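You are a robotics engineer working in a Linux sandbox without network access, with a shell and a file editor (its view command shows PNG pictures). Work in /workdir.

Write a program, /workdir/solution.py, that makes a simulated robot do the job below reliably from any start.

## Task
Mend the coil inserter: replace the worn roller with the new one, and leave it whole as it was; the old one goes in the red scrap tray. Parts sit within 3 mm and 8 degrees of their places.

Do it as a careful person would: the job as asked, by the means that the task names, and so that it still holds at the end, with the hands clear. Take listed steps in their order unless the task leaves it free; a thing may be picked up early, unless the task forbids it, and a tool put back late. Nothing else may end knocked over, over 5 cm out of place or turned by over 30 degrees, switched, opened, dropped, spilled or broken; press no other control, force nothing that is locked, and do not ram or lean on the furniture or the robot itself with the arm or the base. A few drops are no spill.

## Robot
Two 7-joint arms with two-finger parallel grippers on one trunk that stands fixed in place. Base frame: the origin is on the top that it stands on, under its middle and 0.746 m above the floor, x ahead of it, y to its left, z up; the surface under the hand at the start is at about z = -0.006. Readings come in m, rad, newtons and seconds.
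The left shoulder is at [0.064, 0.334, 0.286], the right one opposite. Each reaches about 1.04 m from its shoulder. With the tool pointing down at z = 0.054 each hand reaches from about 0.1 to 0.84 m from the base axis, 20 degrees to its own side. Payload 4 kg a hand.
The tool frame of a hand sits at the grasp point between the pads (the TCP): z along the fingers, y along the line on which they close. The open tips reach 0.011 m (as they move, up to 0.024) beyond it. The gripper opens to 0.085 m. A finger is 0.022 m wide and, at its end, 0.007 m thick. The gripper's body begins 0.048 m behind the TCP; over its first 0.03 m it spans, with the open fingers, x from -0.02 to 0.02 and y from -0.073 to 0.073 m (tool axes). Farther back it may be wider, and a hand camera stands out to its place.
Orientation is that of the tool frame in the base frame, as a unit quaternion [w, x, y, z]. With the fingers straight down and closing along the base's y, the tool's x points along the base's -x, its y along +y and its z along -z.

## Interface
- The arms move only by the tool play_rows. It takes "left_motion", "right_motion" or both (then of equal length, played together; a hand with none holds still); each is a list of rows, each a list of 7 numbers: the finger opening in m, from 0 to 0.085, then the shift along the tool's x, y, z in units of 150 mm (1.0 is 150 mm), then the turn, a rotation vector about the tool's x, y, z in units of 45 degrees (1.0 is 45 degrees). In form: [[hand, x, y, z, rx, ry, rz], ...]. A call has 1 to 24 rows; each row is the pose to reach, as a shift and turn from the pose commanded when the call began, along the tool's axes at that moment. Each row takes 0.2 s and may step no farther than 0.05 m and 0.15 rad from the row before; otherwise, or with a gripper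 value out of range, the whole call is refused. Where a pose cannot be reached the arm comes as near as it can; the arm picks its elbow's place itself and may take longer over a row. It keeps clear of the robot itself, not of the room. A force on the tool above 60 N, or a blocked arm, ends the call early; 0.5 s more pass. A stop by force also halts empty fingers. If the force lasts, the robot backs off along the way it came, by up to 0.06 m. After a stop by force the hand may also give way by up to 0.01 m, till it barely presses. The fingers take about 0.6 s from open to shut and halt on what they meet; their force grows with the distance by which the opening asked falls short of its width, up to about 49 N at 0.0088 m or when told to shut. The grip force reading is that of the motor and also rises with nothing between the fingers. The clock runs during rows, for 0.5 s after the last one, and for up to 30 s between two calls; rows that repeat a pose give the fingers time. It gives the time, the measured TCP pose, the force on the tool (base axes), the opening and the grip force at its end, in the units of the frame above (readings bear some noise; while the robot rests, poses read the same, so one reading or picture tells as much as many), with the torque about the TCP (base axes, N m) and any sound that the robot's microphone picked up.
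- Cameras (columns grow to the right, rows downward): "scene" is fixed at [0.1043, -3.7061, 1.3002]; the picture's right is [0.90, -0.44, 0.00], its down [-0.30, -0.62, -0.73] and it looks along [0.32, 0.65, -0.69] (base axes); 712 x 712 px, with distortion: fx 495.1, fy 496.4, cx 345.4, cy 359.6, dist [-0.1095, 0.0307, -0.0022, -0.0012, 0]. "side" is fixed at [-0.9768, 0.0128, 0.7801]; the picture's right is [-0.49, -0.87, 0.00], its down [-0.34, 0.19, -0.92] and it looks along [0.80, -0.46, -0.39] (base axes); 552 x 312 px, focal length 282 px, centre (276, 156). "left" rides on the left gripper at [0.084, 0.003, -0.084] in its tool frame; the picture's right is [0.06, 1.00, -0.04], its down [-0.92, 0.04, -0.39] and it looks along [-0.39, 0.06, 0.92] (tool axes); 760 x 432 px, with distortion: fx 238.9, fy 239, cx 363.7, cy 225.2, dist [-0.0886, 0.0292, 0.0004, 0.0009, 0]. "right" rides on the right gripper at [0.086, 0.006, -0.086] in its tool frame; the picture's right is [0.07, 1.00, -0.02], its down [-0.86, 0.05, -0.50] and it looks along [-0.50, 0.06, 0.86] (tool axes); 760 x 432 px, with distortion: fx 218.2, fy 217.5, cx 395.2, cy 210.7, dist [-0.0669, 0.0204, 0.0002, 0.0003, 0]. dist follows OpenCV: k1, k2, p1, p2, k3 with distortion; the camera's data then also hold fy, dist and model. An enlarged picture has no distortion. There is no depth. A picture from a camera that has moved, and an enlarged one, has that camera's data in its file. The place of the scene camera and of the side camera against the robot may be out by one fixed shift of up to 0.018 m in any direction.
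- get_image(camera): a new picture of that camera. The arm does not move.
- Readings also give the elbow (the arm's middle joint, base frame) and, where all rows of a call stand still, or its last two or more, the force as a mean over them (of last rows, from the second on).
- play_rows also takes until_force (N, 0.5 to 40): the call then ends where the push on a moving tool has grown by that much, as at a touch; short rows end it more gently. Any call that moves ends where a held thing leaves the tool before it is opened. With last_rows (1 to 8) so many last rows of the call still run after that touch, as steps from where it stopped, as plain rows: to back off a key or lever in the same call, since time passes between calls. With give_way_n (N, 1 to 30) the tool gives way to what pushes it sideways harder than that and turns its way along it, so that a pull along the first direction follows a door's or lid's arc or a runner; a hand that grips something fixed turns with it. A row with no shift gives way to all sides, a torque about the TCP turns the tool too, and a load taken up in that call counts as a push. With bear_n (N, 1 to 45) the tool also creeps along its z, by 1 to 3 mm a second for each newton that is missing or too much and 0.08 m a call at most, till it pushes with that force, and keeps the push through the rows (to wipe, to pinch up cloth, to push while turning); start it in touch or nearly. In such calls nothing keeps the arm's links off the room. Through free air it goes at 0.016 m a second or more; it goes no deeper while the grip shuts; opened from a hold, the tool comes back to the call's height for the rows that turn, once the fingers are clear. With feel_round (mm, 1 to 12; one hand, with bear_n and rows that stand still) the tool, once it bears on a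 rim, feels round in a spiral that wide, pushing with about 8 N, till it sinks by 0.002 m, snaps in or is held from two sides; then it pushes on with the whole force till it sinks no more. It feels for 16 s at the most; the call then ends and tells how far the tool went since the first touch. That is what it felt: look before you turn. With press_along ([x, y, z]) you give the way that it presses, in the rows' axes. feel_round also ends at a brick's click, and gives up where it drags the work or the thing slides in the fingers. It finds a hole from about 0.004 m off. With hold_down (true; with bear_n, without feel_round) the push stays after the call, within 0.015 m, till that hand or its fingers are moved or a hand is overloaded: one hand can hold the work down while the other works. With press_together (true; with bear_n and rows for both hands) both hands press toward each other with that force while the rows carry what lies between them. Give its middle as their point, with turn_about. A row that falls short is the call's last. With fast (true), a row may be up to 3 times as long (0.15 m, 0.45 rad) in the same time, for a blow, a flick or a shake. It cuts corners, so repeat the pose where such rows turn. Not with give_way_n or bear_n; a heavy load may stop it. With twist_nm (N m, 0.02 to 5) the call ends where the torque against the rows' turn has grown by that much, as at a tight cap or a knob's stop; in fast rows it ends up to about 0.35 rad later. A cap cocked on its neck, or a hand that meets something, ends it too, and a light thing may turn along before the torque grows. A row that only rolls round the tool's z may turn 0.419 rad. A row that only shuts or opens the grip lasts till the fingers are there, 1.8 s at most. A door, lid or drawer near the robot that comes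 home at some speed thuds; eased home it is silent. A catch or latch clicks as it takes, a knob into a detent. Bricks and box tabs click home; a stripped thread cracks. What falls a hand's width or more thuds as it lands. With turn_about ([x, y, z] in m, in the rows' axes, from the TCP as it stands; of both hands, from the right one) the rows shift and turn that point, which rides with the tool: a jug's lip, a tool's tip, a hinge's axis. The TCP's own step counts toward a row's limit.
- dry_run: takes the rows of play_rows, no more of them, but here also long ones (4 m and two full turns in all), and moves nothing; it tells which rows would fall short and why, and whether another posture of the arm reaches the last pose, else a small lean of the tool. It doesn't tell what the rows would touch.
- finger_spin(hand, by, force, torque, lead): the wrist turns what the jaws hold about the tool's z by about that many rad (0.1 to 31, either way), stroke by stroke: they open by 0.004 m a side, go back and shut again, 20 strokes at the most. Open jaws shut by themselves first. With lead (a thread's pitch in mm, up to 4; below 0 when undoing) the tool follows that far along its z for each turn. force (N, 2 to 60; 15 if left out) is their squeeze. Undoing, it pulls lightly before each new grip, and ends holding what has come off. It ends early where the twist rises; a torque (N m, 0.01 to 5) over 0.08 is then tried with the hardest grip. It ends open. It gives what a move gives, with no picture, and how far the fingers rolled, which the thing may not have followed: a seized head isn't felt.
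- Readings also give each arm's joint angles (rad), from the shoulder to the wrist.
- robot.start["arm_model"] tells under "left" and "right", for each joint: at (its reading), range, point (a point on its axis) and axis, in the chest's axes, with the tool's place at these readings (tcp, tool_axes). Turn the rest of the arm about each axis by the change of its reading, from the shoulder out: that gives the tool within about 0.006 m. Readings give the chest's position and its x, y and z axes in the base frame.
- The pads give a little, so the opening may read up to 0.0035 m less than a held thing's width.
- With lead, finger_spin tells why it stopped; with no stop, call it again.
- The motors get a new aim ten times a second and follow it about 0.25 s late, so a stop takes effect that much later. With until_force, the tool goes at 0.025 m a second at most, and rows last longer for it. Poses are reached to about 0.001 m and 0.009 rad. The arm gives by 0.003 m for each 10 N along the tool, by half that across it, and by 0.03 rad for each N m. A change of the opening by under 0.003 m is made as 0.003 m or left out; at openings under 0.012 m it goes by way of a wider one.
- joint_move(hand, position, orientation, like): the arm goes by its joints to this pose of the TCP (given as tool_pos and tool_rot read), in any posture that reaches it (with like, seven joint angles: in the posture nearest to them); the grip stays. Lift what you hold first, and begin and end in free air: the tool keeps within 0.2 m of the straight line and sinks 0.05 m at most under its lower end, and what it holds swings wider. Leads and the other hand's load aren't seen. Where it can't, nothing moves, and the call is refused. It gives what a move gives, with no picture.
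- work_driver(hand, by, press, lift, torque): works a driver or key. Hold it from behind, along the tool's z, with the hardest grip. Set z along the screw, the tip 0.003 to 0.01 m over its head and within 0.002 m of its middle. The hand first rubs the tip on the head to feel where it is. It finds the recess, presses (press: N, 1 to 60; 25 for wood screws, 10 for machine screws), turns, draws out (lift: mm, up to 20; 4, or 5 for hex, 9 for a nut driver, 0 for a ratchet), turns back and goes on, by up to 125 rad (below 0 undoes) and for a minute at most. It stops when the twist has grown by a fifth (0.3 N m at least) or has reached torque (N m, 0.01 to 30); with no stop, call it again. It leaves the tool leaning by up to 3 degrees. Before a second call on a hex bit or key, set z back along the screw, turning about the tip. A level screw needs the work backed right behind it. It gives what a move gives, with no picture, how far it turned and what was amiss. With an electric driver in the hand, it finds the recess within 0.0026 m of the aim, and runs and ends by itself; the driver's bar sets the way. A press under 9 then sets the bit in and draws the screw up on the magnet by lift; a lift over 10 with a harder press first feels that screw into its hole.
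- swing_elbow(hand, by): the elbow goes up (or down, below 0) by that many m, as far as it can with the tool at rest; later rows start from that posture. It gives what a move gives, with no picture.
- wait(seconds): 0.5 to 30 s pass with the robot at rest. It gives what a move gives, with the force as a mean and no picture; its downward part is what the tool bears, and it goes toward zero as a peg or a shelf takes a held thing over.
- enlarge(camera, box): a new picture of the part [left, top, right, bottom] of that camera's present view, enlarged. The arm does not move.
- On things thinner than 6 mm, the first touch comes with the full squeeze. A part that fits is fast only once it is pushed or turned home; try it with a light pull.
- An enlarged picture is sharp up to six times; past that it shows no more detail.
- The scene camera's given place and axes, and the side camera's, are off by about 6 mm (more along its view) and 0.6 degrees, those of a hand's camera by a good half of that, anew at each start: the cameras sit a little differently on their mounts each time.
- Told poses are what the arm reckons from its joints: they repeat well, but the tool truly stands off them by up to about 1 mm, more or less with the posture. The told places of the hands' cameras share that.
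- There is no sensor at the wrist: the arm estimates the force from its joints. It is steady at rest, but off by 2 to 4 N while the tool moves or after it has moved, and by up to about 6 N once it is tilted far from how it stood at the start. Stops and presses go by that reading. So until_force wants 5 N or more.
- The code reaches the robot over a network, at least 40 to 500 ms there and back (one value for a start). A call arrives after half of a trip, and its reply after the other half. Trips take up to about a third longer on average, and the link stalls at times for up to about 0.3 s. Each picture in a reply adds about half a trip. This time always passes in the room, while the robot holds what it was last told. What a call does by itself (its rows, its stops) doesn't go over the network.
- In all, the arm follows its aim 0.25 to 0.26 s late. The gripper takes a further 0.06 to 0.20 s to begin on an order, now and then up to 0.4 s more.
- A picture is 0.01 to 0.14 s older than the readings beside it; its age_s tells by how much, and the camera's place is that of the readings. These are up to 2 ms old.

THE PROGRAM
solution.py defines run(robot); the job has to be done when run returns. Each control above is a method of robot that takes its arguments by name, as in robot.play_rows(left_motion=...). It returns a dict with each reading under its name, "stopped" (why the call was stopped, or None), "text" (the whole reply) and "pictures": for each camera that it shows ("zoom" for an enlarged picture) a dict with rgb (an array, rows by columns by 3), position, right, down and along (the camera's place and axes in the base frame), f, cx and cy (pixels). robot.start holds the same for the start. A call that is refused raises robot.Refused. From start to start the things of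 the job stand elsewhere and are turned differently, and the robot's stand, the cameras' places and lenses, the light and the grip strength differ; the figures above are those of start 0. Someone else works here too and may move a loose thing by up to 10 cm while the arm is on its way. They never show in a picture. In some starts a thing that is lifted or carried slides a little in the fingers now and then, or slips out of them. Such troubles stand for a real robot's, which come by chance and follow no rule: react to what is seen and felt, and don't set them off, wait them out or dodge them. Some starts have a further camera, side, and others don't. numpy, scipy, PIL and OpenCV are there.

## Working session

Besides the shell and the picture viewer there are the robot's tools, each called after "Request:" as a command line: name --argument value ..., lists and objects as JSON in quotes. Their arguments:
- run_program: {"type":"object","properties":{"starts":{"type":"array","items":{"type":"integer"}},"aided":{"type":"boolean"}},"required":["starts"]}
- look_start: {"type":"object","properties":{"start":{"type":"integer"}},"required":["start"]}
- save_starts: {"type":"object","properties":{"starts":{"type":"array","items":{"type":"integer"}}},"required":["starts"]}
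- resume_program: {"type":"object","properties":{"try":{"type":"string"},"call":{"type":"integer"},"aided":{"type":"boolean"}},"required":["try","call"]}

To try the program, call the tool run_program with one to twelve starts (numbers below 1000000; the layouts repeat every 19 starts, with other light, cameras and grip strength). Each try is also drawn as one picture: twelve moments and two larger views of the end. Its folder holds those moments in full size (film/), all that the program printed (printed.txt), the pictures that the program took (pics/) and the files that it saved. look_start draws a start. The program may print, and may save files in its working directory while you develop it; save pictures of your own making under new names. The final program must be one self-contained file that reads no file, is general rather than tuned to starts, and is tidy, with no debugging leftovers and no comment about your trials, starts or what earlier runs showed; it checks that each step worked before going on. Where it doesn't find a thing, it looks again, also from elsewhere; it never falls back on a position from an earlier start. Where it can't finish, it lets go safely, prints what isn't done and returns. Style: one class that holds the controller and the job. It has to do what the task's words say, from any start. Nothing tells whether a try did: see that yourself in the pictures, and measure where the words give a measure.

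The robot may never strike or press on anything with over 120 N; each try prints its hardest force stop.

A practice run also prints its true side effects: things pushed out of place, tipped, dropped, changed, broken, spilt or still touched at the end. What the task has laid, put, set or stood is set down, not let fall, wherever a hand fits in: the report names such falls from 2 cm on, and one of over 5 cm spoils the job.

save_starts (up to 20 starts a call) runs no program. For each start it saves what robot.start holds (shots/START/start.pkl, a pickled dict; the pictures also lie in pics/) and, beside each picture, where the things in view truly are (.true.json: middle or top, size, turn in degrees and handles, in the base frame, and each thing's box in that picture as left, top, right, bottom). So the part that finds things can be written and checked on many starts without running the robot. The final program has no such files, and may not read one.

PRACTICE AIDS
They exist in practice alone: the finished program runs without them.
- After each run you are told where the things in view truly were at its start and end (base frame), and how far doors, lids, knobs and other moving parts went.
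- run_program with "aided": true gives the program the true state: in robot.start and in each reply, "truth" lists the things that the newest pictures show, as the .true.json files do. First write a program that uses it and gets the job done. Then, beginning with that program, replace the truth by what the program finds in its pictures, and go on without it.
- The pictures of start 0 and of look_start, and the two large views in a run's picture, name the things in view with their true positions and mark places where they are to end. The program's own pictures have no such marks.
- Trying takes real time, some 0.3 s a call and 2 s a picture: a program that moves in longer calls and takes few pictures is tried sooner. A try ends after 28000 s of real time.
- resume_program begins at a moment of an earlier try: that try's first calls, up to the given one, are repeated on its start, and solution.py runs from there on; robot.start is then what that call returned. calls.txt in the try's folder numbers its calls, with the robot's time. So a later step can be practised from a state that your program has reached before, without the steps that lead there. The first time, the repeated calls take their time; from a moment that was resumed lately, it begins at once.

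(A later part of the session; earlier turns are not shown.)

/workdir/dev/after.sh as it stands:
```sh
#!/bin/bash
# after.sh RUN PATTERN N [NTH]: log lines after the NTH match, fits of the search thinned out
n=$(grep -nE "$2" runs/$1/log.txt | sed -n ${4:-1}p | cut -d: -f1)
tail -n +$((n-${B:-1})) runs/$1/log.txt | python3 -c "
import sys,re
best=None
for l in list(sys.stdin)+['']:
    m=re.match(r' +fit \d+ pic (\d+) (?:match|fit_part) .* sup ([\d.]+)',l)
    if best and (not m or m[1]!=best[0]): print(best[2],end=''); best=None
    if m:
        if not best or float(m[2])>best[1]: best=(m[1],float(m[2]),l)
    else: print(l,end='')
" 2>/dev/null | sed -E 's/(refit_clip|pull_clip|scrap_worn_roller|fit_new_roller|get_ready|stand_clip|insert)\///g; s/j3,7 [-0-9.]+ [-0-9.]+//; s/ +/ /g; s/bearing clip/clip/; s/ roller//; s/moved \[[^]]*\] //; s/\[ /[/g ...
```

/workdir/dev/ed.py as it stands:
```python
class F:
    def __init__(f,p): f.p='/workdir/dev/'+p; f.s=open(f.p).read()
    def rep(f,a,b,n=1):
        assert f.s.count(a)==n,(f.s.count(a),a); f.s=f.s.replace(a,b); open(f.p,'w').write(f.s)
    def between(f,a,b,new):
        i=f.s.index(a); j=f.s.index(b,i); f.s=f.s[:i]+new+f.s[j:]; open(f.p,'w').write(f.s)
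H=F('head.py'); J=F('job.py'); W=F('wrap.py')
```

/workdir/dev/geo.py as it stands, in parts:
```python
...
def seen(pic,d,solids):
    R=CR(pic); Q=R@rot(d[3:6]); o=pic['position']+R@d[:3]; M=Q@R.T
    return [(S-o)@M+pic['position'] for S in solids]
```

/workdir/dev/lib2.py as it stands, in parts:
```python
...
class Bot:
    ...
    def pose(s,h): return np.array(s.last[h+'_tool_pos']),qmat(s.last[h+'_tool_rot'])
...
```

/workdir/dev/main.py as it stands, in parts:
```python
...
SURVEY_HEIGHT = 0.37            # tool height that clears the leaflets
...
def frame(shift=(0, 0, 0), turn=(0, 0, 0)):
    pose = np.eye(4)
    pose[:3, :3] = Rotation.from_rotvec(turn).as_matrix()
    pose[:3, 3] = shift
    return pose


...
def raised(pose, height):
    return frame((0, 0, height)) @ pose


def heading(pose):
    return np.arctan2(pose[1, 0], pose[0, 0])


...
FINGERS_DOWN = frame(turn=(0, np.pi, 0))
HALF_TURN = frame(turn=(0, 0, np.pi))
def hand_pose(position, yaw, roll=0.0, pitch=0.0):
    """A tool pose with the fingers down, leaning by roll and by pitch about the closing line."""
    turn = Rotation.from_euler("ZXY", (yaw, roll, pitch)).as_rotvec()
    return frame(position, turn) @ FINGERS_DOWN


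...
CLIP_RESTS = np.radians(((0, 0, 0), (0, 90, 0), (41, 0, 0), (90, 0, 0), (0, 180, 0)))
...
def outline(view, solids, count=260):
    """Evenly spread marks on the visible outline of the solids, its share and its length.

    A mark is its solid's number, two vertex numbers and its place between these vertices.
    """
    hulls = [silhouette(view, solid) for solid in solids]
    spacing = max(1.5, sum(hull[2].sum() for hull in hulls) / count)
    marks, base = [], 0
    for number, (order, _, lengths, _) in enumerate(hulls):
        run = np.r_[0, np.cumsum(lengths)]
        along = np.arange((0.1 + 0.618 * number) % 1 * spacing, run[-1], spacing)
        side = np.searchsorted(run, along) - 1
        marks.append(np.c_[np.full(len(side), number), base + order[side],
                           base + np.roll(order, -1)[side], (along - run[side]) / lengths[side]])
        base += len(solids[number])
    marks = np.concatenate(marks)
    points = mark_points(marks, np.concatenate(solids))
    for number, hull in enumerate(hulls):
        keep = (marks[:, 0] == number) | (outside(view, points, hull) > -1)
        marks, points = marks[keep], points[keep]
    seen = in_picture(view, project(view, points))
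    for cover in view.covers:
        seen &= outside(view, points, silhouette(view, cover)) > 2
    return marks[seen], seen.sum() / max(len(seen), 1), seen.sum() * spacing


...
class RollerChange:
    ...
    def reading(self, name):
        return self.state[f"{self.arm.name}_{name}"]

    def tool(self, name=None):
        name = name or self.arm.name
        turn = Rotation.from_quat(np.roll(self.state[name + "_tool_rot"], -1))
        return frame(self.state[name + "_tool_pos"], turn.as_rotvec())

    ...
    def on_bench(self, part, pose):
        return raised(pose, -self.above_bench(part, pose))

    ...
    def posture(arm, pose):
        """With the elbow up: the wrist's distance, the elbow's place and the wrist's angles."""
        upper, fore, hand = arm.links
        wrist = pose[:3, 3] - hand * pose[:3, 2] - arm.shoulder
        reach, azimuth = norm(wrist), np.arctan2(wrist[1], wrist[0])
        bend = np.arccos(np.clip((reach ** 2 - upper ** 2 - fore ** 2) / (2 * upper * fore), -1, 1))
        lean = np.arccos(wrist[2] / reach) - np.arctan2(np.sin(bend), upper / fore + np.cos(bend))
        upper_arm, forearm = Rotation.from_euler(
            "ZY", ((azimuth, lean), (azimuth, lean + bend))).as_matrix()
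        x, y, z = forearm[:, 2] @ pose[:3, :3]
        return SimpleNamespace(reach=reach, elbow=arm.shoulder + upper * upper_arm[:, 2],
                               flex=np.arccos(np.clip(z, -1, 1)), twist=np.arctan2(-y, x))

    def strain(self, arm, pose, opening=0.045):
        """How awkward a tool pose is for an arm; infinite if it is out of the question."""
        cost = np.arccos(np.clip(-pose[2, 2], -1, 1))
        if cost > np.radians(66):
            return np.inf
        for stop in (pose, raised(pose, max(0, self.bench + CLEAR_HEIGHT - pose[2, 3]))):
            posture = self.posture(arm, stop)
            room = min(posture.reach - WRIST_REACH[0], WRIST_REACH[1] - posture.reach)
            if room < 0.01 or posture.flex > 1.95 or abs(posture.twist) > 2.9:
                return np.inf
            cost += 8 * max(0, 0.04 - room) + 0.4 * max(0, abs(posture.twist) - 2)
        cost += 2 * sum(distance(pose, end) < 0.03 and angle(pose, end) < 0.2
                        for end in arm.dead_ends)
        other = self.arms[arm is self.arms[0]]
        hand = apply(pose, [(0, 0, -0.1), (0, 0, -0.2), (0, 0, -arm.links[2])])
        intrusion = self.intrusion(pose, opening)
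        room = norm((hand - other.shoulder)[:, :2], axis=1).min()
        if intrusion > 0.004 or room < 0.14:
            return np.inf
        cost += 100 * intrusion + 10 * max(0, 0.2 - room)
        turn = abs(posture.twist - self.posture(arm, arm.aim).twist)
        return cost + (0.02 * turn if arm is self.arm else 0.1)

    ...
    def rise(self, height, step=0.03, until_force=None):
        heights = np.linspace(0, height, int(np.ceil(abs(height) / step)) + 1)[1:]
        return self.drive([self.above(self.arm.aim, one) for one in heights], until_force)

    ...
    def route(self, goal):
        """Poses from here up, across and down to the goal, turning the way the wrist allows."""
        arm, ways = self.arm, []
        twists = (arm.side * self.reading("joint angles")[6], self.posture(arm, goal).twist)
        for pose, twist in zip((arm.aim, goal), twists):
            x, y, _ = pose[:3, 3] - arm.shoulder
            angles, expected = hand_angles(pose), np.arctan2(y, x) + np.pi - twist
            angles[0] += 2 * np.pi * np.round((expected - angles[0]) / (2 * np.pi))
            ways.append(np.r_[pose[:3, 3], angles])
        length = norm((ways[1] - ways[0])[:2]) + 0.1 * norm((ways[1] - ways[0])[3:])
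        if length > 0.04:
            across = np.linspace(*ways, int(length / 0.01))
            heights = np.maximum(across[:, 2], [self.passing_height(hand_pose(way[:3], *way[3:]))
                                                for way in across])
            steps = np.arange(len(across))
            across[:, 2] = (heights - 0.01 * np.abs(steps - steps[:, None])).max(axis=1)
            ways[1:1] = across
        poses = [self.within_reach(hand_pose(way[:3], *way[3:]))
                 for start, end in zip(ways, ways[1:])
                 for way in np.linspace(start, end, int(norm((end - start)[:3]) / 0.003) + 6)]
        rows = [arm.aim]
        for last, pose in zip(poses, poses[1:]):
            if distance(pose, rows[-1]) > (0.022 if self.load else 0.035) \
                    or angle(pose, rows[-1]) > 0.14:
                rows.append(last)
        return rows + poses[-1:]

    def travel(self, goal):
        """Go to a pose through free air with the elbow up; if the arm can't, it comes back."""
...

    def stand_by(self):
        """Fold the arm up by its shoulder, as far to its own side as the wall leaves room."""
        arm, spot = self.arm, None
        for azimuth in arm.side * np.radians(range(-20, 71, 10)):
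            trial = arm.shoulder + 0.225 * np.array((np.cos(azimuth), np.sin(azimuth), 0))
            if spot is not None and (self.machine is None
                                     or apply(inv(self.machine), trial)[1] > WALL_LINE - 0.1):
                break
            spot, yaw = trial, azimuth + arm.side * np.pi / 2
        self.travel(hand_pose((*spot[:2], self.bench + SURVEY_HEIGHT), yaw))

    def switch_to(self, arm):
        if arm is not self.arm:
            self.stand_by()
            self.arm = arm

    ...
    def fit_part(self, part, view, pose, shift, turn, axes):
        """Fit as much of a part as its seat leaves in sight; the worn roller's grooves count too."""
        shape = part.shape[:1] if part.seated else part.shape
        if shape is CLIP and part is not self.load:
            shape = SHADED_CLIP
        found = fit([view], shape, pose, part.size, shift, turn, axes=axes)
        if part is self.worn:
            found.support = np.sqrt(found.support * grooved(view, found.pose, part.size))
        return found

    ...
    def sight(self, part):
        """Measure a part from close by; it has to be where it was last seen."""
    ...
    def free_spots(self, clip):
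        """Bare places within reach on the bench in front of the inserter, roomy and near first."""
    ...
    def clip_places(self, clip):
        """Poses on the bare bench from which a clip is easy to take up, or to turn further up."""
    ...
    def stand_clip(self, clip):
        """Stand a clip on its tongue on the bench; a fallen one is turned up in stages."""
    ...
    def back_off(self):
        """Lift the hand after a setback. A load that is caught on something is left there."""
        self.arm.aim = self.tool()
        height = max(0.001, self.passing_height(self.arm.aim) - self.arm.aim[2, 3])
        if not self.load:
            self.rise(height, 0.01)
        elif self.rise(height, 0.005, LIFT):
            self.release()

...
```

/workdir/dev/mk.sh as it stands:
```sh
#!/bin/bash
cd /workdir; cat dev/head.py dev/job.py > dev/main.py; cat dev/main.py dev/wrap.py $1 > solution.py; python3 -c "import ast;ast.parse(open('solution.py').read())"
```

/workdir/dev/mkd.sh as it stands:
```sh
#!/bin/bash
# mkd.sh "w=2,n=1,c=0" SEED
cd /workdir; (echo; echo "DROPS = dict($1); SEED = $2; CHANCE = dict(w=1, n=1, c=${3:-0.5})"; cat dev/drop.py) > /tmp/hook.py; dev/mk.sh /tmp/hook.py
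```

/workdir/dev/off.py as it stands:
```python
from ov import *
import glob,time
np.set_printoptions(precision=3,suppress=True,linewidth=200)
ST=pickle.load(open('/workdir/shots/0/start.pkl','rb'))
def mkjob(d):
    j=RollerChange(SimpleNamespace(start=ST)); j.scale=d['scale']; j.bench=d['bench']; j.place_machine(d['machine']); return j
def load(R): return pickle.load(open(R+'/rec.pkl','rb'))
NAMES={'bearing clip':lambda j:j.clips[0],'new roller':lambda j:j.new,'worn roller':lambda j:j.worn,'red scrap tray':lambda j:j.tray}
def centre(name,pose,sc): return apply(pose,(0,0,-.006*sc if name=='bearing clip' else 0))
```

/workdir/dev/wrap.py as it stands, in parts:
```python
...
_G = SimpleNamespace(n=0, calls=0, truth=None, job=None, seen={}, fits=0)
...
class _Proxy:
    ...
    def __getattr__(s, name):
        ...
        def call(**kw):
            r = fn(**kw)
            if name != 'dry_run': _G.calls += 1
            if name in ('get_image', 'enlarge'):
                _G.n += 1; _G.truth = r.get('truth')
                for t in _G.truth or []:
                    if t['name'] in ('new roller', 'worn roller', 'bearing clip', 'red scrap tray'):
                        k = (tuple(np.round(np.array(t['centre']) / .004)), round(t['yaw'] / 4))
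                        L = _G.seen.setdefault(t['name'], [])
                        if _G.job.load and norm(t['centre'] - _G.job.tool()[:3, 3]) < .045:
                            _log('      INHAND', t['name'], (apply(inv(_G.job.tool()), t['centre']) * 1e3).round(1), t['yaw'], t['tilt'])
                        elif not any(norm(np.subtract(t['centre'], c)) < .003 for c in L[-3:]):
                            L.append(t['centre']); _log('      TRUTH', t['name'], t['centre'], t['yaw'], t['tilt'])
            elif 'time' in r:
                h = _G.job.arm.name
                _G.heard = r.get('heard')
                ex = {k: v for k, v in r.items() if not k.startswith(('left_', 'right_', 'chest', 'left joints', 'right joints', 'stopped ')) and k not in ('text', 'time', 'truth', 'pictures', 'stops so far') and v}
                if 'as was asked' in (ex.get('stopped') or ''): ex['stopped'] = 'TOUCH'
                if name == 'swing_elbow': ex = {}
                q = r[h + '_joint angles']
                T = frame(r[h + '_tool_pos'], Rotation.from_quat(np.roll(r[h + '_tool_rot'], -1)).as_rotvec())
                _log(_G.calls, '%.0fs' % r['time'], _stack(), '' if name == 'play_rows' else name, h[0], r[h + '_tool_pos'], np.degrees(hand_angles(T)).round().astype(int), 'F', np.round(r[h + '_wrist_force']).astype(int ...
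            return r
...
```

Request:
run_program --starts '[19,22,23,25,26,27]' --aided true

```text
start 19: the program ran to its end; ended at 288 s after 178 calls; force stops 0; side effects: none; picture: runs/016_start19/film.png
truly, at the start (base frame, m): new roller middle [0.176, -0.231, 0.011], turned 147.0 degrees; bearing clip middle [0.248, -0.077, 0.074], turned -57.0 degrees; bearing clip middle [0.335, -0.21, 0.074], turned -57.0 degrees; worn roller middle [0.291, -0.143, 0.055], turned -57.0 degrees; scrap tray top [0.365, -0.34, -0.002], turned -49.0 degrees; roller leaflet middle [0.437, 0.075, 0.119], turned -61.0 degrees; red scrap tray middle [0.365, -0.34, 0.007], turned -49.0 degrees; banded greyboard pack middle [0.752, -0.453, 0.021], turned -67.0 degrees; window handle middle [0.566, 0.186, 0.73], turned to 0.0 degrees (shut 0.0, open 90.0); banded greyboard pack middle [0.751, -0.45, 0.003], turned -64.0 degrees
truly, at the end (base frame, m): new roller middle [0.176, -0.231, 0.011], turned 147.0 degrees; bearing clip middle [0.159, -0.144, 0.007], turned 168.0 degrees; bearing clip middle [0.298, -0.286, 0.007], turned -57.0 degrees; worn roller middle [0.291, -0.143, 0.055], turned -57.0 degrees; scrap tray top [0.365, -0.34, -0.002], turned -49.0 degrees; roller leaflet middle [0.437, 0.075, 0.119], turned -61.0 degrees; disc binding leaflet middle [0.214, 0.452, 0.119], turned -57.0 degrees; green binding disc middle [0.106, 0.184, 0.012], turned 33.0 degrees; red binding disc middle [0.075, 0.163, 0.012], turned 33.0 degrees; blue binding disc middle [0.044, 0.143, 0.012], turned 33.0 degrees; yellow binding disc middle [0.013, 0.122, 0.012], turned 33.0 degrees
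truly, parts that move: window handle turns from 0 (shut) to 90 (open) degrees: 0 at the start, 0 to 0 on the way, 0 at the end
Stopped: it went wrong too often. Not do lay the worn roller in the scrap tray; h
Not done: drawing the hand back.

start 22: the program ran to its end; ended at 476 s after 307 calls; force stops 0; side effects: none; picture: runs/016_start22/film.png
truly, at the start (base frame, m): new roller middle [0.169, -0.001, 0.015], turned -174.0 degrees; bearing clip middle [0.321, -0.022, 0.08], turned -89.0 degrees; bearing clip middle [0.324, -0.184, 0.08], turned -89.0 degrees; worn roller middle [0.322, -0.103, 0.061], turned -89.0 degrees; scrap tray top [0.283, -0.341, 0.002], turned -88.0 degrees; roller leaflet middle [0.585, -0.145, 0.138], turned -88.0 degrees; banded greyboard pack middle [0.523, -0.571, 0.025], turned -97.0 degrees; banded greyboard pack middle [0.523, -0.567, 0.007], turned -94.0 degrees; red scrap tray middle [0.283, -0.341, 0.013], turned -88.0 degrees; green binding disc middle [0.341, 0.273, 0.016], turned 1.0 degrees
truly, at the end (base frame, m): new roller middle [0.323, -0.103, 0.061], turned -89.0 degrees; bearing clip middle [0.321, -0.022, 0.08], turned -90.0 degrees; bearing clip middle [0.324, -0.184, 0.08], turned -89.0 degrees; worn roller middle [0.281, -0.341, 0.019], turned -178.0 degrees; scrap tray top [0.283, -0.341, 0.002], turned -88.0 degrees; punched pocket notebook middle [0.281, 0.602, 0.047], turned 1.0 degrees; red scrap tray middle [0.283, -0.341, 0.013], turned -88.0 degrees
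The new roller is in, both clips are hom

start 23: the program ran to its end; ended at 375 s after 231 calls; force stops 0; side effects: none; picture: runs/016_start23/film.png
truly, at the start (base frame, m): new roller middle [0.241, 0.007, 0.014], turned -99.0 degrees; bearing clip middle [0.328, 0.035, 0.081], turned -80.0 degrees; bearing clip middle [0.358, -0.129, 0.081], turned -80.0 degrees; worn roller middle [0.343, -0.047, 0.061], turned -80.0 degrees; scrap tray top [0.338, -0.303, 0.001], turned -77.0 degrees; roller leaflet middle [0.602, 0.009, 0.137], turned -79.0 degrees; red scrap tray middle [0.338, -0.303, 0.011], turned -77.0 degrees
truly, at the end (base frame, m): new roller middle [0.343, -0.046, 0.061], turned -80.0 degrees; bearing clip middle [0.328, 0.035, 0.081], turned 100.0 degrees; bearing clip middle [0.358, -0.129, 0.081], turned -79.0 degrees; worn roller middle [0.336, -0.302, 0.018], turned -167.0 degrees; scrap tray top [0.339, -0.303, 0.001], turned -77.0 degrees; punched pocket notebook middle [0.187, 0.641, 0.048], turned 10.0 degrees; yellow binding disc middle [0.188, 0.306, 0.016], turned 10.0 degrees; blue binding disc middle [0.227, 0.313, 0.016], turned 10.0 degrees
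The new roller is in, both clips are hom

start 25: the program ran to its end; ended at 242 s after 155 calls; force stops 0; side effects: none; picture: runs/016_start25/film.png
truly, at the start (base frame, m): new roller middle [0.401, 0.199, 0.016], turned -23.0 degrees; bearing clip middle [0.331, 0.021, 0.081], turned -87.0 degrees; bearing clip middle [0.341, -0.14, 0.081], turned -87.0 degrees; worn roller middle [0.336, -0.06, 0.062], turned -87.0 degrees; scrap tray top [0.286, -0.222, 0.003], turned -93.0 degrees; roller leaflet middle [0.564, -0.09, 0.133], turned -88.0 degrees; green binding disc middle [0.339, 0.316, 0.018], turned 3.0 degrees; red binding disc middle [0.301, 0.314, 0.018], turned 3.0 degrees; banded greyboard pack middle [0.551, -0.488, 0.027], turned -87.0 degrees; red scrap tray middle [0.286, -0.222, 0.014], turned -93.0 degrees; blue binding disc middle [0.263, 0.311, 0.018], turned 3.0 degrees; banded greyboard pack middle [0.551, -0.484, 0.008], turned -83.0 degrees; yellow binding disc middle [0.226, 0.309, 0.018], turned 3.0 degrees; disc binding leaflet middle [0.565, 0.495, 0.133], turned -87.0 degrees
truly, at the end (base frame, m): new roller middle [0.335, -0.059, 0.062], turned -87.0 degrees; bearing clip middle [0.331, 0.021, 0.081], turned -87.0 degrees; bearing clip middle [0.341, -0.14, 0.081], turned -87.0 degrees; worn roller middle [0.287, -0.225, 0.02], turned -3.0 degrees; scrap tray top [0.287, -0.222, 0.003], turned -93.0 degrees; punched pocket notebook middle [0.262, 0.642, 0.048], turned 3.0 degrees
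The new roller is in, both clips are hom

start 26: the program ran to its end; ended at 442 s after 279 calls; force stops 0; side effects: none; picture: runs/016_start26/film.png
truly, at the start (base frame, m): new roller middle [0.253, 0.011, 0.013], turned -79.0 degrees; bearing clip middle [0.346, 0.021, 0.077], turned -88.0 degrees; bearing clip middle [0.352, -0.141, 0.077], turned -88.0 degrees; worn roller middle [0.349, -0.06, 0.058], turned -88.0 degrees; scrap tray top [0.301, -0.284, -0.001], turned -75.0 degrees; roller leaflet middle [0.567, 0.025, 0.135], turned -91.0 degrees; banded greyboard pack middle [0.582, -0.53, 0.023], turned -131.0 degrees; red scrap tray middle [0.301, -0.284, 0.009], turned -75.0 degrees; banded greyboard pack middle [0.584, -0.527, 0.005], turned -127.0 degrees
truly, at the end (base frame, m): new roller middle [0.348, -0.059, 0.058], turned -88.0 degrees; bearing clip middle [0.346, 0.021, 0.077], turned 92.0 degrees; bearing clip middle [0.352, -0.141, 0.077], turned 92.0 degrees; worn roller middle [0.297, -0.29, 0.016], turned -166.0 degrees; scrap tray top [0.301, -0.285, -0.001], turned -75.0 degrees; punched pocket notebook middle [0.289, 0.643, 0.046], turned 2.0 degrees; blue binding disc middle [0.284, 0.313, 0.015], turned 2.0 degrees
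The new roller is in, both clips are hom

start 27: the program ran to its end; ended at 423 s after 257 calls; force stops 0; side effects: none; picture: runs/016_start27/film.png
truly, at the start (base frame, m): new roller middle [0.166, 0.07, 0.017], turned -34.0 degrees; bearing clip middle [0.363, 0.023, 0.088], turned -88.0 degrees; bearing clip middle [0.37, -0.154, 0.088], turned -88.0 degrees; worn roller middle [0.366, -0.065, 0.067], turned -88.0 degrees; scrap tray top [0.378, -0.306, 0.002], turned -116.0 degrees; roller leaflet middle [0.579, 0.044, 0.129], turned -85.0 degrees; red scrap tray middle [0.378, -0.306, 0.011], turned -116.0 degrees; green binding disc middle [0.382, 0.311, 0.018], turned 2.0 degrees; red binding disc middle [0.342, 0.31, 0.018], turned 2.0 degrees; blue binding disc middle [0.301, 0.308, 0.018], turned 2.0 degrees; yellow binding disc middle [0.261, 0.306, 0.018], turned 2.0 degrees; banded greyboard pack middle [0.611, -0.547, 0.027], turned -107.0 degrees; banded greyboard pack middle [0.611, -0.543, 0.008], turned -103.0 degrees
truly, at the end (base frame, m): new roller middle [0.366, -0.064, 0.067], turned -88.0 degrees; bearing clip middle [0.363, 0.023, 0.088], turned -87.0 degrees; bearing clip middle [0.37, -0.154, 0.088], turned -87.0 degrees; worn roller middle [0.382, -0.301, 0.02], turned 154.0 degrees; scrap tray top [0.378, -0.306, 0.002], turned -116.0 degrees; punched pocket notebook middle [0.308, 0.638, 0.051], turned 2.0 degrees; yellow binding disc middle [0.261, 0.306, 0.018], turned 2.0 degrees
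The new roller is in, both clips are hom
```

```bash
cd /workdir; cat > dev/s2.sh <<'E'
#!/bin/bash
for r in "$@"; do echo "$(basename $r): $(grep -E '^PRINT|Error' $r/log.txt | grep -v 'The new roller is in' | sed -E 's/PRINT (Trying again: )?//; s/FORCED DROP.*/FD/; s/the (bearing )?(clip|worn|new).* has slipped.*/slip-\2/' | cut -c1-50 | uniq -c | awk '{n=$1;$1="";printf "%s%s;",$0,(n>1?" x"n:"")}')"; done
E
chmod +x dev/s2.sh; dev/s2.sh runs/016*; n=$(grep -n "scrap_worn" runs/016_start19/log.txt | head -1 | cut -d: -f1); tail -n +$((n-3)) runs/016_start19/log.txt | head -14 | cut -c1-330
```

```text
016_start19:  slip-clip; the arm fell short of its goal x10; Stopped: it went wrong too often. Not done: lay th; the arm fell short of its goal x10; Not done: drawing the hand back.;
016_start22:  slip-new; the fingers missed the bearing clip; stopped in row 1 (right hand): the held thing left; the bearing clip is not where it was; FD; slip-clip; FD; slip-clip; FD; slip-clip;
016_start23:  FD; slip-clip; FD; slip-clip; FD; slip-clip;
016_start25:  FD; slip-clip; FD; slip-clip;
016_start26:  FD; slip-clip; FD; slip-clip x2; FD; slip-clip;
016_start27:  FD; slip-clip; FD; slip-clip; the arm fell short of its goal; FD; slip-clip; the worn roller doesn't come to rest where it shou;
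99 169s pull_clip/stand_clip/release/rise  l [0.2979, -0.2853, 0.1146] [123   0   0] F [0 1 2] w 0.0605 g0 j3,7 -0.7 2.7 
      TRUTH bearing clip [0.298, -0.286, 0.007] -57.0 0
    fit 90 pic 31 fit_part bearing clip sup 0.99 vis 1.00 [ 0.2978 -0.2853  0.0139] moved [-0.9 -2.3 -0.8] 0.6deg  ERR [-0.2  0.7  1.3]
101 174s scrap_worn_roller/take/switch_to/stand_by/travel  l [0.2753, 0.2273, 0.3496] [73  0  0] F [-1 -1  2] w 0.0605 g0 j3,7 -2.4 3.1 {'left hand out of reach, approached as far as the arm can': 'row 18 (row 18: joint 6, 7 at its end (1 is at the shoulder); short by 0.033 m and 0.052 rad)'}
102 175s scrap_worn_roller/take/switch_to/stand_by/travel  l [0.2753, 0.2269, 0.3498] [73  0  0] F [-1 -1  2] w 0.0605 g0 j3,7 -2.4 3.1 
103 179s scrap_worn_roller/take/switch_to/stand_by/travel  l [0.299, -0.2846, 0.1138] [123   0   0] F [0 0 3] w 0.0605 g0 j3,7 -1.3 2.5 
PRINT Trying again: the arm fell short of its goal
104 181s back_off/rise  l [0.2982, -0.2843, 0.1611] [123   0   0] F [-1  1  0] w 0.0605 g0 j3,7 -1.3 2.5 
105 185s scrap_worn_roller/take/switch_to/stand_by/travel  l [0.2753, 0.2247, 0.3532] [73  0  0] F [0 0 2] w 0.0605 g0 j3,7 -2.4 3.1 {'left hand out of reach, approached as far as the arm can': 'row 17 (row 17: joint 6, 7 at its end (1 is at the shoulder); short by 0.032 m and 0.052 rad)'}
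106 186s scrap_worn_roller/take/switch_to/stand_by/travel  l [0.2753, 0.2242, 0.3533] [73  0  0] F [0 0 3] w 0.0605 g0 j3,7 -2.4 3.1 
107 191s scrap_worn_roller/take/switch_to/stand_by/travel  l [0.2992, -0.2849, 0.1606] [123   0   0] F [0 0 0] w 0.0605 g0 j3,7 -1.3 2.5 
PRINT Trying again: the arm fell short of its goal
108 192s back_off/rise  l [0.2993, -0.2845, 0.1612] [123   0   0] F [0 0 0] w 0.0605 g0 j3,7 -1.3 2.5 
109 196s scrap_worn_roller/take/switch_to/stand_by/travel  l [0.2736, 0.2266, 0.3538] [73  0  0] F [0 0 1] w 0.0605 g0 j3,7 -2.4 3.1 {'left hand out of reach, approached as far as the arm can': 'row 17 (row 17: joint 6, 7 at its end (1 is at the shoulder); short by 0.03 m and 0.052 rad)'}
```

```bash
cd /workdir; grep -E "^[0-9]+ " runs/016_start19/log.txt | sed -n '24,70p' | sed -E 's/(pull_clip|stand_clip)\///g; s/F \[.*j3,7//; s/ +/ /g' | grep -E "travel" | cut -c1-120; grep -B3 -A3 "fell short" runs/016_start27/log.txt | cut -c1-300 | grep -v fit; grep -B4 "come to rest" runs/016_start27/log.txt | cut -c1-200
```

```text
38 67s locate/hover/travel r [0.2545, -0.0013, 0.2265] [-60 0 0] -0.7 0.8 
41 72s locate/hover/travel r [0.2631, 0.0686, 0.2266] [-90 0 0] -0.5 0.2 
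43 75s clip_places/free_spots/hover/travel r [0.198, -0.2037, 0.2261] [-120 0 0] -0.3 0.4 
45 80s take/travel r [0.261, 0.0617, 0.1011] [104 0 -8] -0.1 -2.3 
47 82s take/close_on/travel r [0.2596, 0.0572, 0.0564] [104 0 -8] -0.1 -2.3 
52 93s carry/travel r [0.1592, -0.075, 0.0586] [-102 0 -8] -0.8 -0.7 
53 95s carry/travel swing_elbow r [0.1593, -0.0748, 0.059] [-102 0 -8] -0.2 -0.1 
55 96s bring_down/travel r [0.16, -0.0752, 0.0482] [-102 0 -8] -0.2 -0.1 
61 105s clip_places/free_spots/hover/travel r [0.1982, -0.2032, 0.2261] [-120 0 0] -0.0 0.3 
63 109s take/switch_to/stand_by/travel r [0.1346, -0.5473, 0.3669] [-160 0 0] 0.8 0.9 
64 111s take/switch_to/stand_by/travel swing_elbow r [0.1347, -0.5467, 0.3664] [-160 0 0] 0.6 1.3 
65 116s take/travel l [0.1626, -0.0659, 0.1609] [-106 0 -31] -0.2 -1.3 
66 118s take/travel l [0.1608, -0.0721, 0.1019] [-103 0 -32] -0.2 -0.5 
68 120s take/close_on/travel l [0.1591, -0.0726, 0.0561] [-102 0 -32] 0.1 -0.2 
73 132s carry/travel l [0.1386, -0.14, 0.0629] [168 0 59] -0.7 0.2 
74 133s carry/travel swing_elbow l [0.1385, -0.1402, 0.0632] [168 0 59] -0.6 0.2 
76 134s bring_down/travel l [0.1387, -0.1399, 0.0519] [168 0 59] -0.6 0.2 
77 135s bring_down/travel swing_elbow l [0.1387, -0.14, 0.0522] [168 0 59] -0.6 0.2 
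83 144s clip_places/free_spots/hover/travel l [0.1971, -0.2031, 0.2267] [-150 0 0] -1.1 0.8 
84 147s clip_places/free_spots/hover/travel swing_elbow l [0.197, -0.2033, 0.2265] [-150 0 0] -0.2 1.2 
86 150s take/travel l [0.3323, -0.2104, 0.1808] [123 0 0] -0.8 2.7 
87 152s take/travel swing_elbow l [0.3322, -0.2104, 0.1806] [123 0 0] -0.3 2.9 
89 153s take/close_on/travel l [0.3341, -0.2103, 0.1363] [124 0 0] -0.4 2.8 
93 162s carry/travel l [0.2967, -0.2841, 0.0696] [123 0 0] -0.7 2.6 
95 163s bring_down/travel l [0.2976, -0.2864, 0.0619] [123 0 0] -0.7 2.6 
101 174s scrap_worn_roller/take/switch_to/stand_by/travel l [0.2753, 0.2273, 0.3496] [73 0 0] -2.4 3.1 {'left hand out o
77 142s pull_clip/stand_clip/carry/travel  l [0.1664, -0.1097, 0.0787] [-170    0   57] F [-1  0  1] w 0.0376 g49 j3,7 -0.2 -2.7 {'left hand out of reach, approached as far as the arm can': "row 16 (row 16: the arm would meet the robot's body; short by 0.004 m and 0.07 rad)"}
78 143s pull_clip/stand_clip/carry/travel  l [0.1664, -0.1099, 0.0791] [-170    0   57] F [ 0 -1  1] w 0.0376 g49 j3,7 -0.2 -2.7 
79 147s pull_clip/stand_clip/carry/travel  l [0.2717, -0.1065, 0.0491] [-94   0 -25] F [0 1 0] w 0.0376 g49 j3,7 -0.4 -2.7 
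PRINT Trying again: the arm fell short of its goal
80 148s back_off/rise  l [0.2722, -0.1069, 0.0717] [-94   0 -24] F [ 0  0 -1] w 0.0376 g49 j3,7 -0.5 -2.7 
      INHAND bearing clip [-7.8  0.9 24.1] -177.0 90
    fit 179 pic 50 fit_part worn roller sup 0.62 vis 0.74 [ 0.4209 -0.3247  0.0607] moved [ 0.3 -0.1 -0.1] 0.3deg  ERR [ 46.9 -23.7   0.7] g0.70
175 306s scrap_worn_roller/bring_down/travel  r [0.3306, -0.2821, 0.0773] [154   0   0] F [-1  0 -2] w 0.0372 g49 j3,7 -2.5 0.0 
176 308s scrap_worn_roller/bring_down/lower  r [0.3306, -0.2831, 0.0601] [154   0   0] F [ 0  2 -3] w 0.0372 g48 j3,7 -2.5 0.1 {'stopped': 'TOUCH'}
177 309s scrap_worn_roller/bring_down/lower  r [0.3311, -0.2828, 0.0589] [154   0   0] F [ 2  0 -3] w 0.0372 g49 j3,7 -2.6 0.1 {'stopped': 'TOUCH'}
PRINT Trying again: the worn roller doesn't come to rest where it should
```

```bash
cd /workdir; grep -B30 "come to rest" runs/016_start27/log.txt | grep -E "worn roller" | sed -E 's/ +/ /g; s/fit_part worn roller//; s/vis ([0-9.]+) \[[^]]*\]/\1/' | head -10 | cut -c1-130; python3 dev/ov.py 2 runs/016_start27 163 170
```

```text
 INHAND worn roller [-0.7 -0.9 16.8] 154.0 4
 INHAND worn roller [-0.7 -0.9 16.8] 154.0 4
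 fit 172 pic 50  sup 0.83 1.00 moved [-1.1 0.8 -1.1] 0.4deg ERR [-0.9 -0.3 0.6] g0.44
 fit 173 pic 50  sup 0.61 1.00 moved [ 2. -0.8 -0.7] 0.2deg ERR [18.4 -9.8 0.9] g0.49
 fit 174 pic 50  sup 0.64 1.00 moved [ 7.4 -3.4 -1. ] 0.3deg ERR [-8.6 3.5 0.8] g0.45
 fit 175 pic 50  sup 0.59 1.00 moved [-9.1 4.7 -0.2] 0.2deg ERR [ 23.4 -12.2 1.2] g0.54
 fit 176 pic 50  sup 0.48 0.96 moved [-8.2 4.2 -1.2] 0.4deg ERR [-40.3 19. 0.7] g0.14
 fit 177 pic 50  sup 0.60 0.75 moved [-2.1 1.3 -0.6] 0.3deg ERR [ 46.6 -23.6 0.7] g0.70
 fit 178 pic 50  sup 0.45 0.92 moved [-4.7 2.5 -1.7] 1.0deg ERR [-53. 25.2 0.3] g0.28
 fit 179 pic 50  sup 0.62 0.74 moved [ 0.3 -0.1 -0.1] 0.3deg ERR [ 46.9 -23.7 0.7] g0.70
```

View /workdir/pics/v1.png

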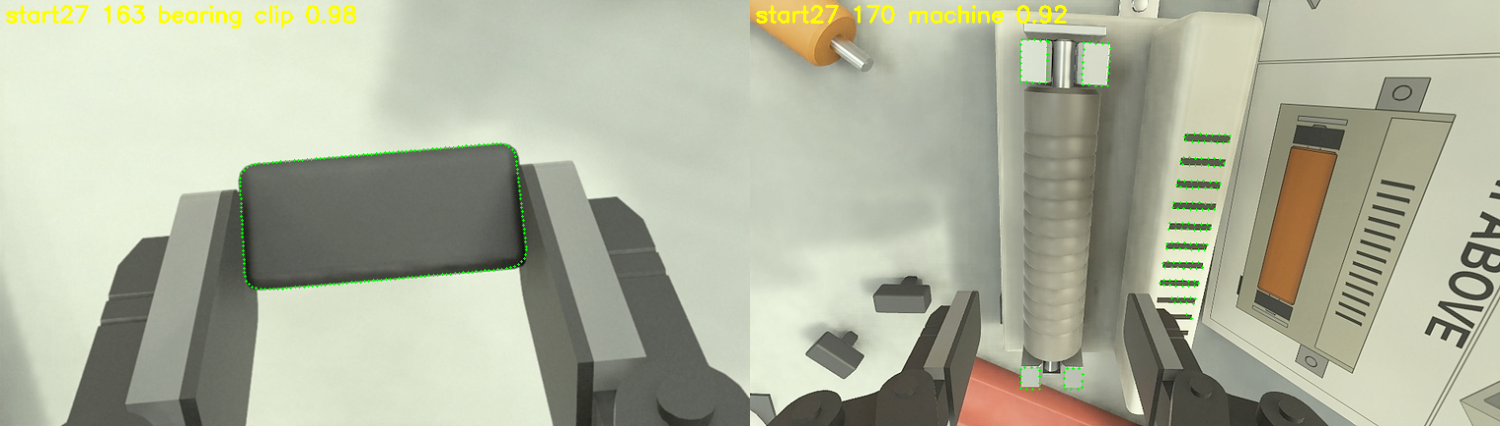

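```bash
cd /workdir/dev; cat > /tmp/e.py <<'E'
from ed import *
H.rep("    return marks[seen], seen.sum() / max(len(seen), 1), seen.sum() * spacing\n","""    length = np.sum((points[seen] - view.eye) @ view.axes[:, 2]) * spacing / view.focal[0]
    return marks[seen], seen.sum() / max(len(seen), 1), length
""")
J.rep("        if part is self.worn:\n            found.support = np.sqrt","        if part is self.worn and part.astray:\n            found.support = np.sqrt")
J.rep('''"""Fit as much of a part as its seat leaves in sight; the worn roller's grooves count too."""''','''"""Fit what a part's seat leaves in sight. A lost worn roller has to show its grooves."""''')
J.rep('''        return SimpleNamespace(reach=reach, elbow=arm.shoulder + upper * upper_arm[:, 2],
                               flex=np.arccos(np.clip(z, -1, 1)), twist=np.arctan2(-y, x))
''','''        inward, sideways, _ = pose[:3, 2] @ forearm
        flex, twist = np.arccos(np.clip(z, -1, 1)), np.arctan2(-y, x)
        swivel = np.arctan2(sideways, inward)
        joints = [-arm.side * azimuth, lean, 0, bend, -arm.side * swivel, flex, arm.side * twist]
        return SimpleNamespace(reach=reach, elbow=arm.shoulder + upper * upper_arm[:, 2],
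                               swivel=swivel, flex=flex, twist=twist, joints=np.array(joints))
''')
J.rep('''"""With the elbow up: the wrist's distance, the elbow's place and the wrist's angles."""''','''"""With the elbow up: the wrist's distance, the elbow's place and the joints' angles."""''')
J.rep('''            if room < 0.01 or posture.flex > 1.95 or abs(posture.twist) > 2.9:
''','''            if not (room > 0.01 and 0.45 < posture.flex < 1.95
                    and abs(posture.swivel) < 1.9 and abs(posture.twist) < 2.9):
''')
J.between("        length = norm((ways[1] - ways[0])[:2])", "            heights = np.maximum(across", '''        if norm((ways[1] - ways[0]) * (1, 1, 0, 0.1, 0.1, 0.1)) > 0.04:
            stops = [ways[0], *(way * (1, 1, 1, 1, 0, 0) for way in ways), ways[1]]
            across = np.concatenate([
                np.linspace(start, end, int(norm((end - start) * (100, 100, 0, 10, 10, 10))) + 1)
                for start, end in zip(stops, stops[1:])])
''')
J.rep('''"""Poses from here up, across and down to the goal, turning the way the wrist allows."""''','''"""Poses up, across and down to the goal; the hand turns upright, as its wrist allows."""''')
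J.rep('''    def switch_to(self, arm):''','''    def untangle(self):
        """If the joints have wound themselves up, set them right, high above the bench."""
        arm = self.arm
        if np.abs(self.posture(arm, arm.aim).joints - self.reading("joint angles")).max() > 1.6:
            self.rise(max(0.001, self.bench + SURVEY_HEIGHT - arm.aim[2, 3]))
            arm.aim, goal = self.tool(), self.stand_by_pose()
            self.state = self.robot.joint_move(
                hand=arm.name, position=goal[:3, 3].tolist(),
                orientation=np.roll(Rotation.from_matrix(goal[:3, :3]).as_quat(), 1).tolist(),
                like=self.posture(arm, goal).joints.tolist())
            arm.aim = self.tool()

    def switch_to(self, arm):''')
J.rep('''    def stand_by(self):
        """Fold the arm up by its shoulder, as far to its own side as the wall leaves room."""''','''    def stand_by_pose(self):
        """The arm folded up by its shoulder, as far to its own side as the wall leaves room."""''')
J.rep('''        self.travel(hand_pose((*spot[:2], self.bench + SURVEY_HEIGHT), yaw))
''','''        return hand_pose((*spot[:2], self.bench + SURVEY_HEIGHT), yaw)

    def stand_by(self):
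        self.travel(self.stand_by_pose())
''')
J.rep('''            self.rise(height, 0.01)
        elif''','''            self.rise(height, 0.01)
            self.untangle()
        elif''')
W.rep("'j3,7 %.1f %.1f' % (q[2], q[6])","'j3,7 %.1f %.1f' % (q[2], q[6]), 'dq', ','.join('%.1f' % x for x in q - _G.job.posture(_G.job.arm, T).joints)")
E
PYTHONPATH=. python3 /tmp/e.py; sed -i 's/s\/j3,7 \[-0-9.\]+ \[-0-9.\]+\/\//s\/j3,7 [-0-9.]+ [-0-9.]+( dq [-0-9.,]+)?\/\//' after.sh; cd ..; dev/mkd.sh "c=3" 2; cd dev; timeout 550 python3 u2.py 2 6
```

```text
8 8 | 7 8 | 6 8 | 4 8 1:yyyy!(161,-70) | 3 8 1:yyyy!(133,-73) 1:zyyy!(133,33) 1:yyyy!(166,-73) 1:yyyy!(110,-41) | 0 6 | 5 8 | 1 8 | 2 8 | 18 8 0:u!(-154,-13) | 17 8 4:xyyy!(131,-18) 1:yyyy!(144,-33) | 16 8 4:yyyy!(59,-68) | 14 8 | 13 8 | 10 8 | [(('down', 'xxU'), 2), (('down', 'xyyU'), 1), (('down', 'xyyy!'), 1), (('down', 'yxxU'), 1), (('down', 'yyU'), 1), (('down', 'yyyU'), 4), (('down', 'yyyy!'), 1), (('end', 'xU'), 5), (('end', 'xxU'), 1), (('end', 'xyU'), 4), (('end', 'zxU'), 1), (('end', 'zxxU'), 1), (('lean', 'xU'), 6), (('lean', 'yU'), 6), (('side', 'yU'), 17), (('side', 'yyU'), 18), (('side', 'yyyy!'), 5), (('side', 'zyU'), 8), (('side', 'zyyy!'), 1), (('up', 'U'), 5), (('up', 'u!'), 1)] 94.32373023033142
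```

```bash
cd /workdir/dev; cat > /tmp/e.py <<'E'
from ed import *
J.between("    def clip_places(", "    def stand_clip(", '''    def clip_places(self, clip):
        """Poses on the bare bench: upright ones, and others from which a clip can be turned up."""
        def easiest_spots(arm, hand):
            costs = [self.strain(arm, raised(spot, 0.02) @ hand @ frame((0, 0, -0.02)))
                     for spot in spots]
            return [spots[k] for k in np.argsort(costs)[:6] if costs[k] < np.inf]

        spots = [frame(spot, (0, 0, heading(self.machine) + yaw))
                 for spot in self.free_spots(clip) for yaw in np.arange(8) * np.pi / 4]
        places = list(spots)
        for rest, arm, down in itertools.product(
                CLIP_RESTS[1:], self.arms, (FINGERS_DOWN, FINGERS_DOWN @ HALF_TURN)):
            lean = frame(turn=np.minimum(rest / 2, np.pi / 4))
            if easiest_spots(arm, inv(lean) @ down):
                places += [spot @ frame(turn=rest) for spot in easiest_spots(arm, lean @ down)]
        return [self.on_bench(clip, place) for place in places]

''')
E
PYTHONPATH=. python3 /tmp/e.py; cd ..; dev/mkd.sh "c=3" 2; cd dev; timeout 550 python3 u2.py 2 10
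```

```text
8 8 | 7 8 1:D!(161,-70) | 6 8 | 4 8 | 3 8 | 0 7 1:D!(133,24) 4:xyyy!(131,-18) 4:yyyy!(59,-68) | 5 8 | 1 8 | 2 8 | 18 8 | 17 8 3:D!(56,-49) | 16 8 | 14 8 | 13 8 | 10 8 1:D!(-126,33) | [(('down', 'xxU'), 8), (('down', 'xyyy!'), 1), (('down', 'yyU'), 3), (('down', 'yyyU'), 6), (('down', 'yyyy!'), 1), (('end', 'D!'), 1), (('end', 'xU'), 6), (('end', 'xxU'), 3), (('end', 'xyU'), 4), (('end', 'zxU'), 5), (('lean', 'xU'), 7), (('lean', 'yU'), 13), (('side', 'D!'), 3), (('side', 'yU'), 27), (('side', 'yyU'), 39), (('side', 'yyyU'), 1), (('side', 'zyU'), 12), (('up', 'U'), 10)] 157.60509943962097
```

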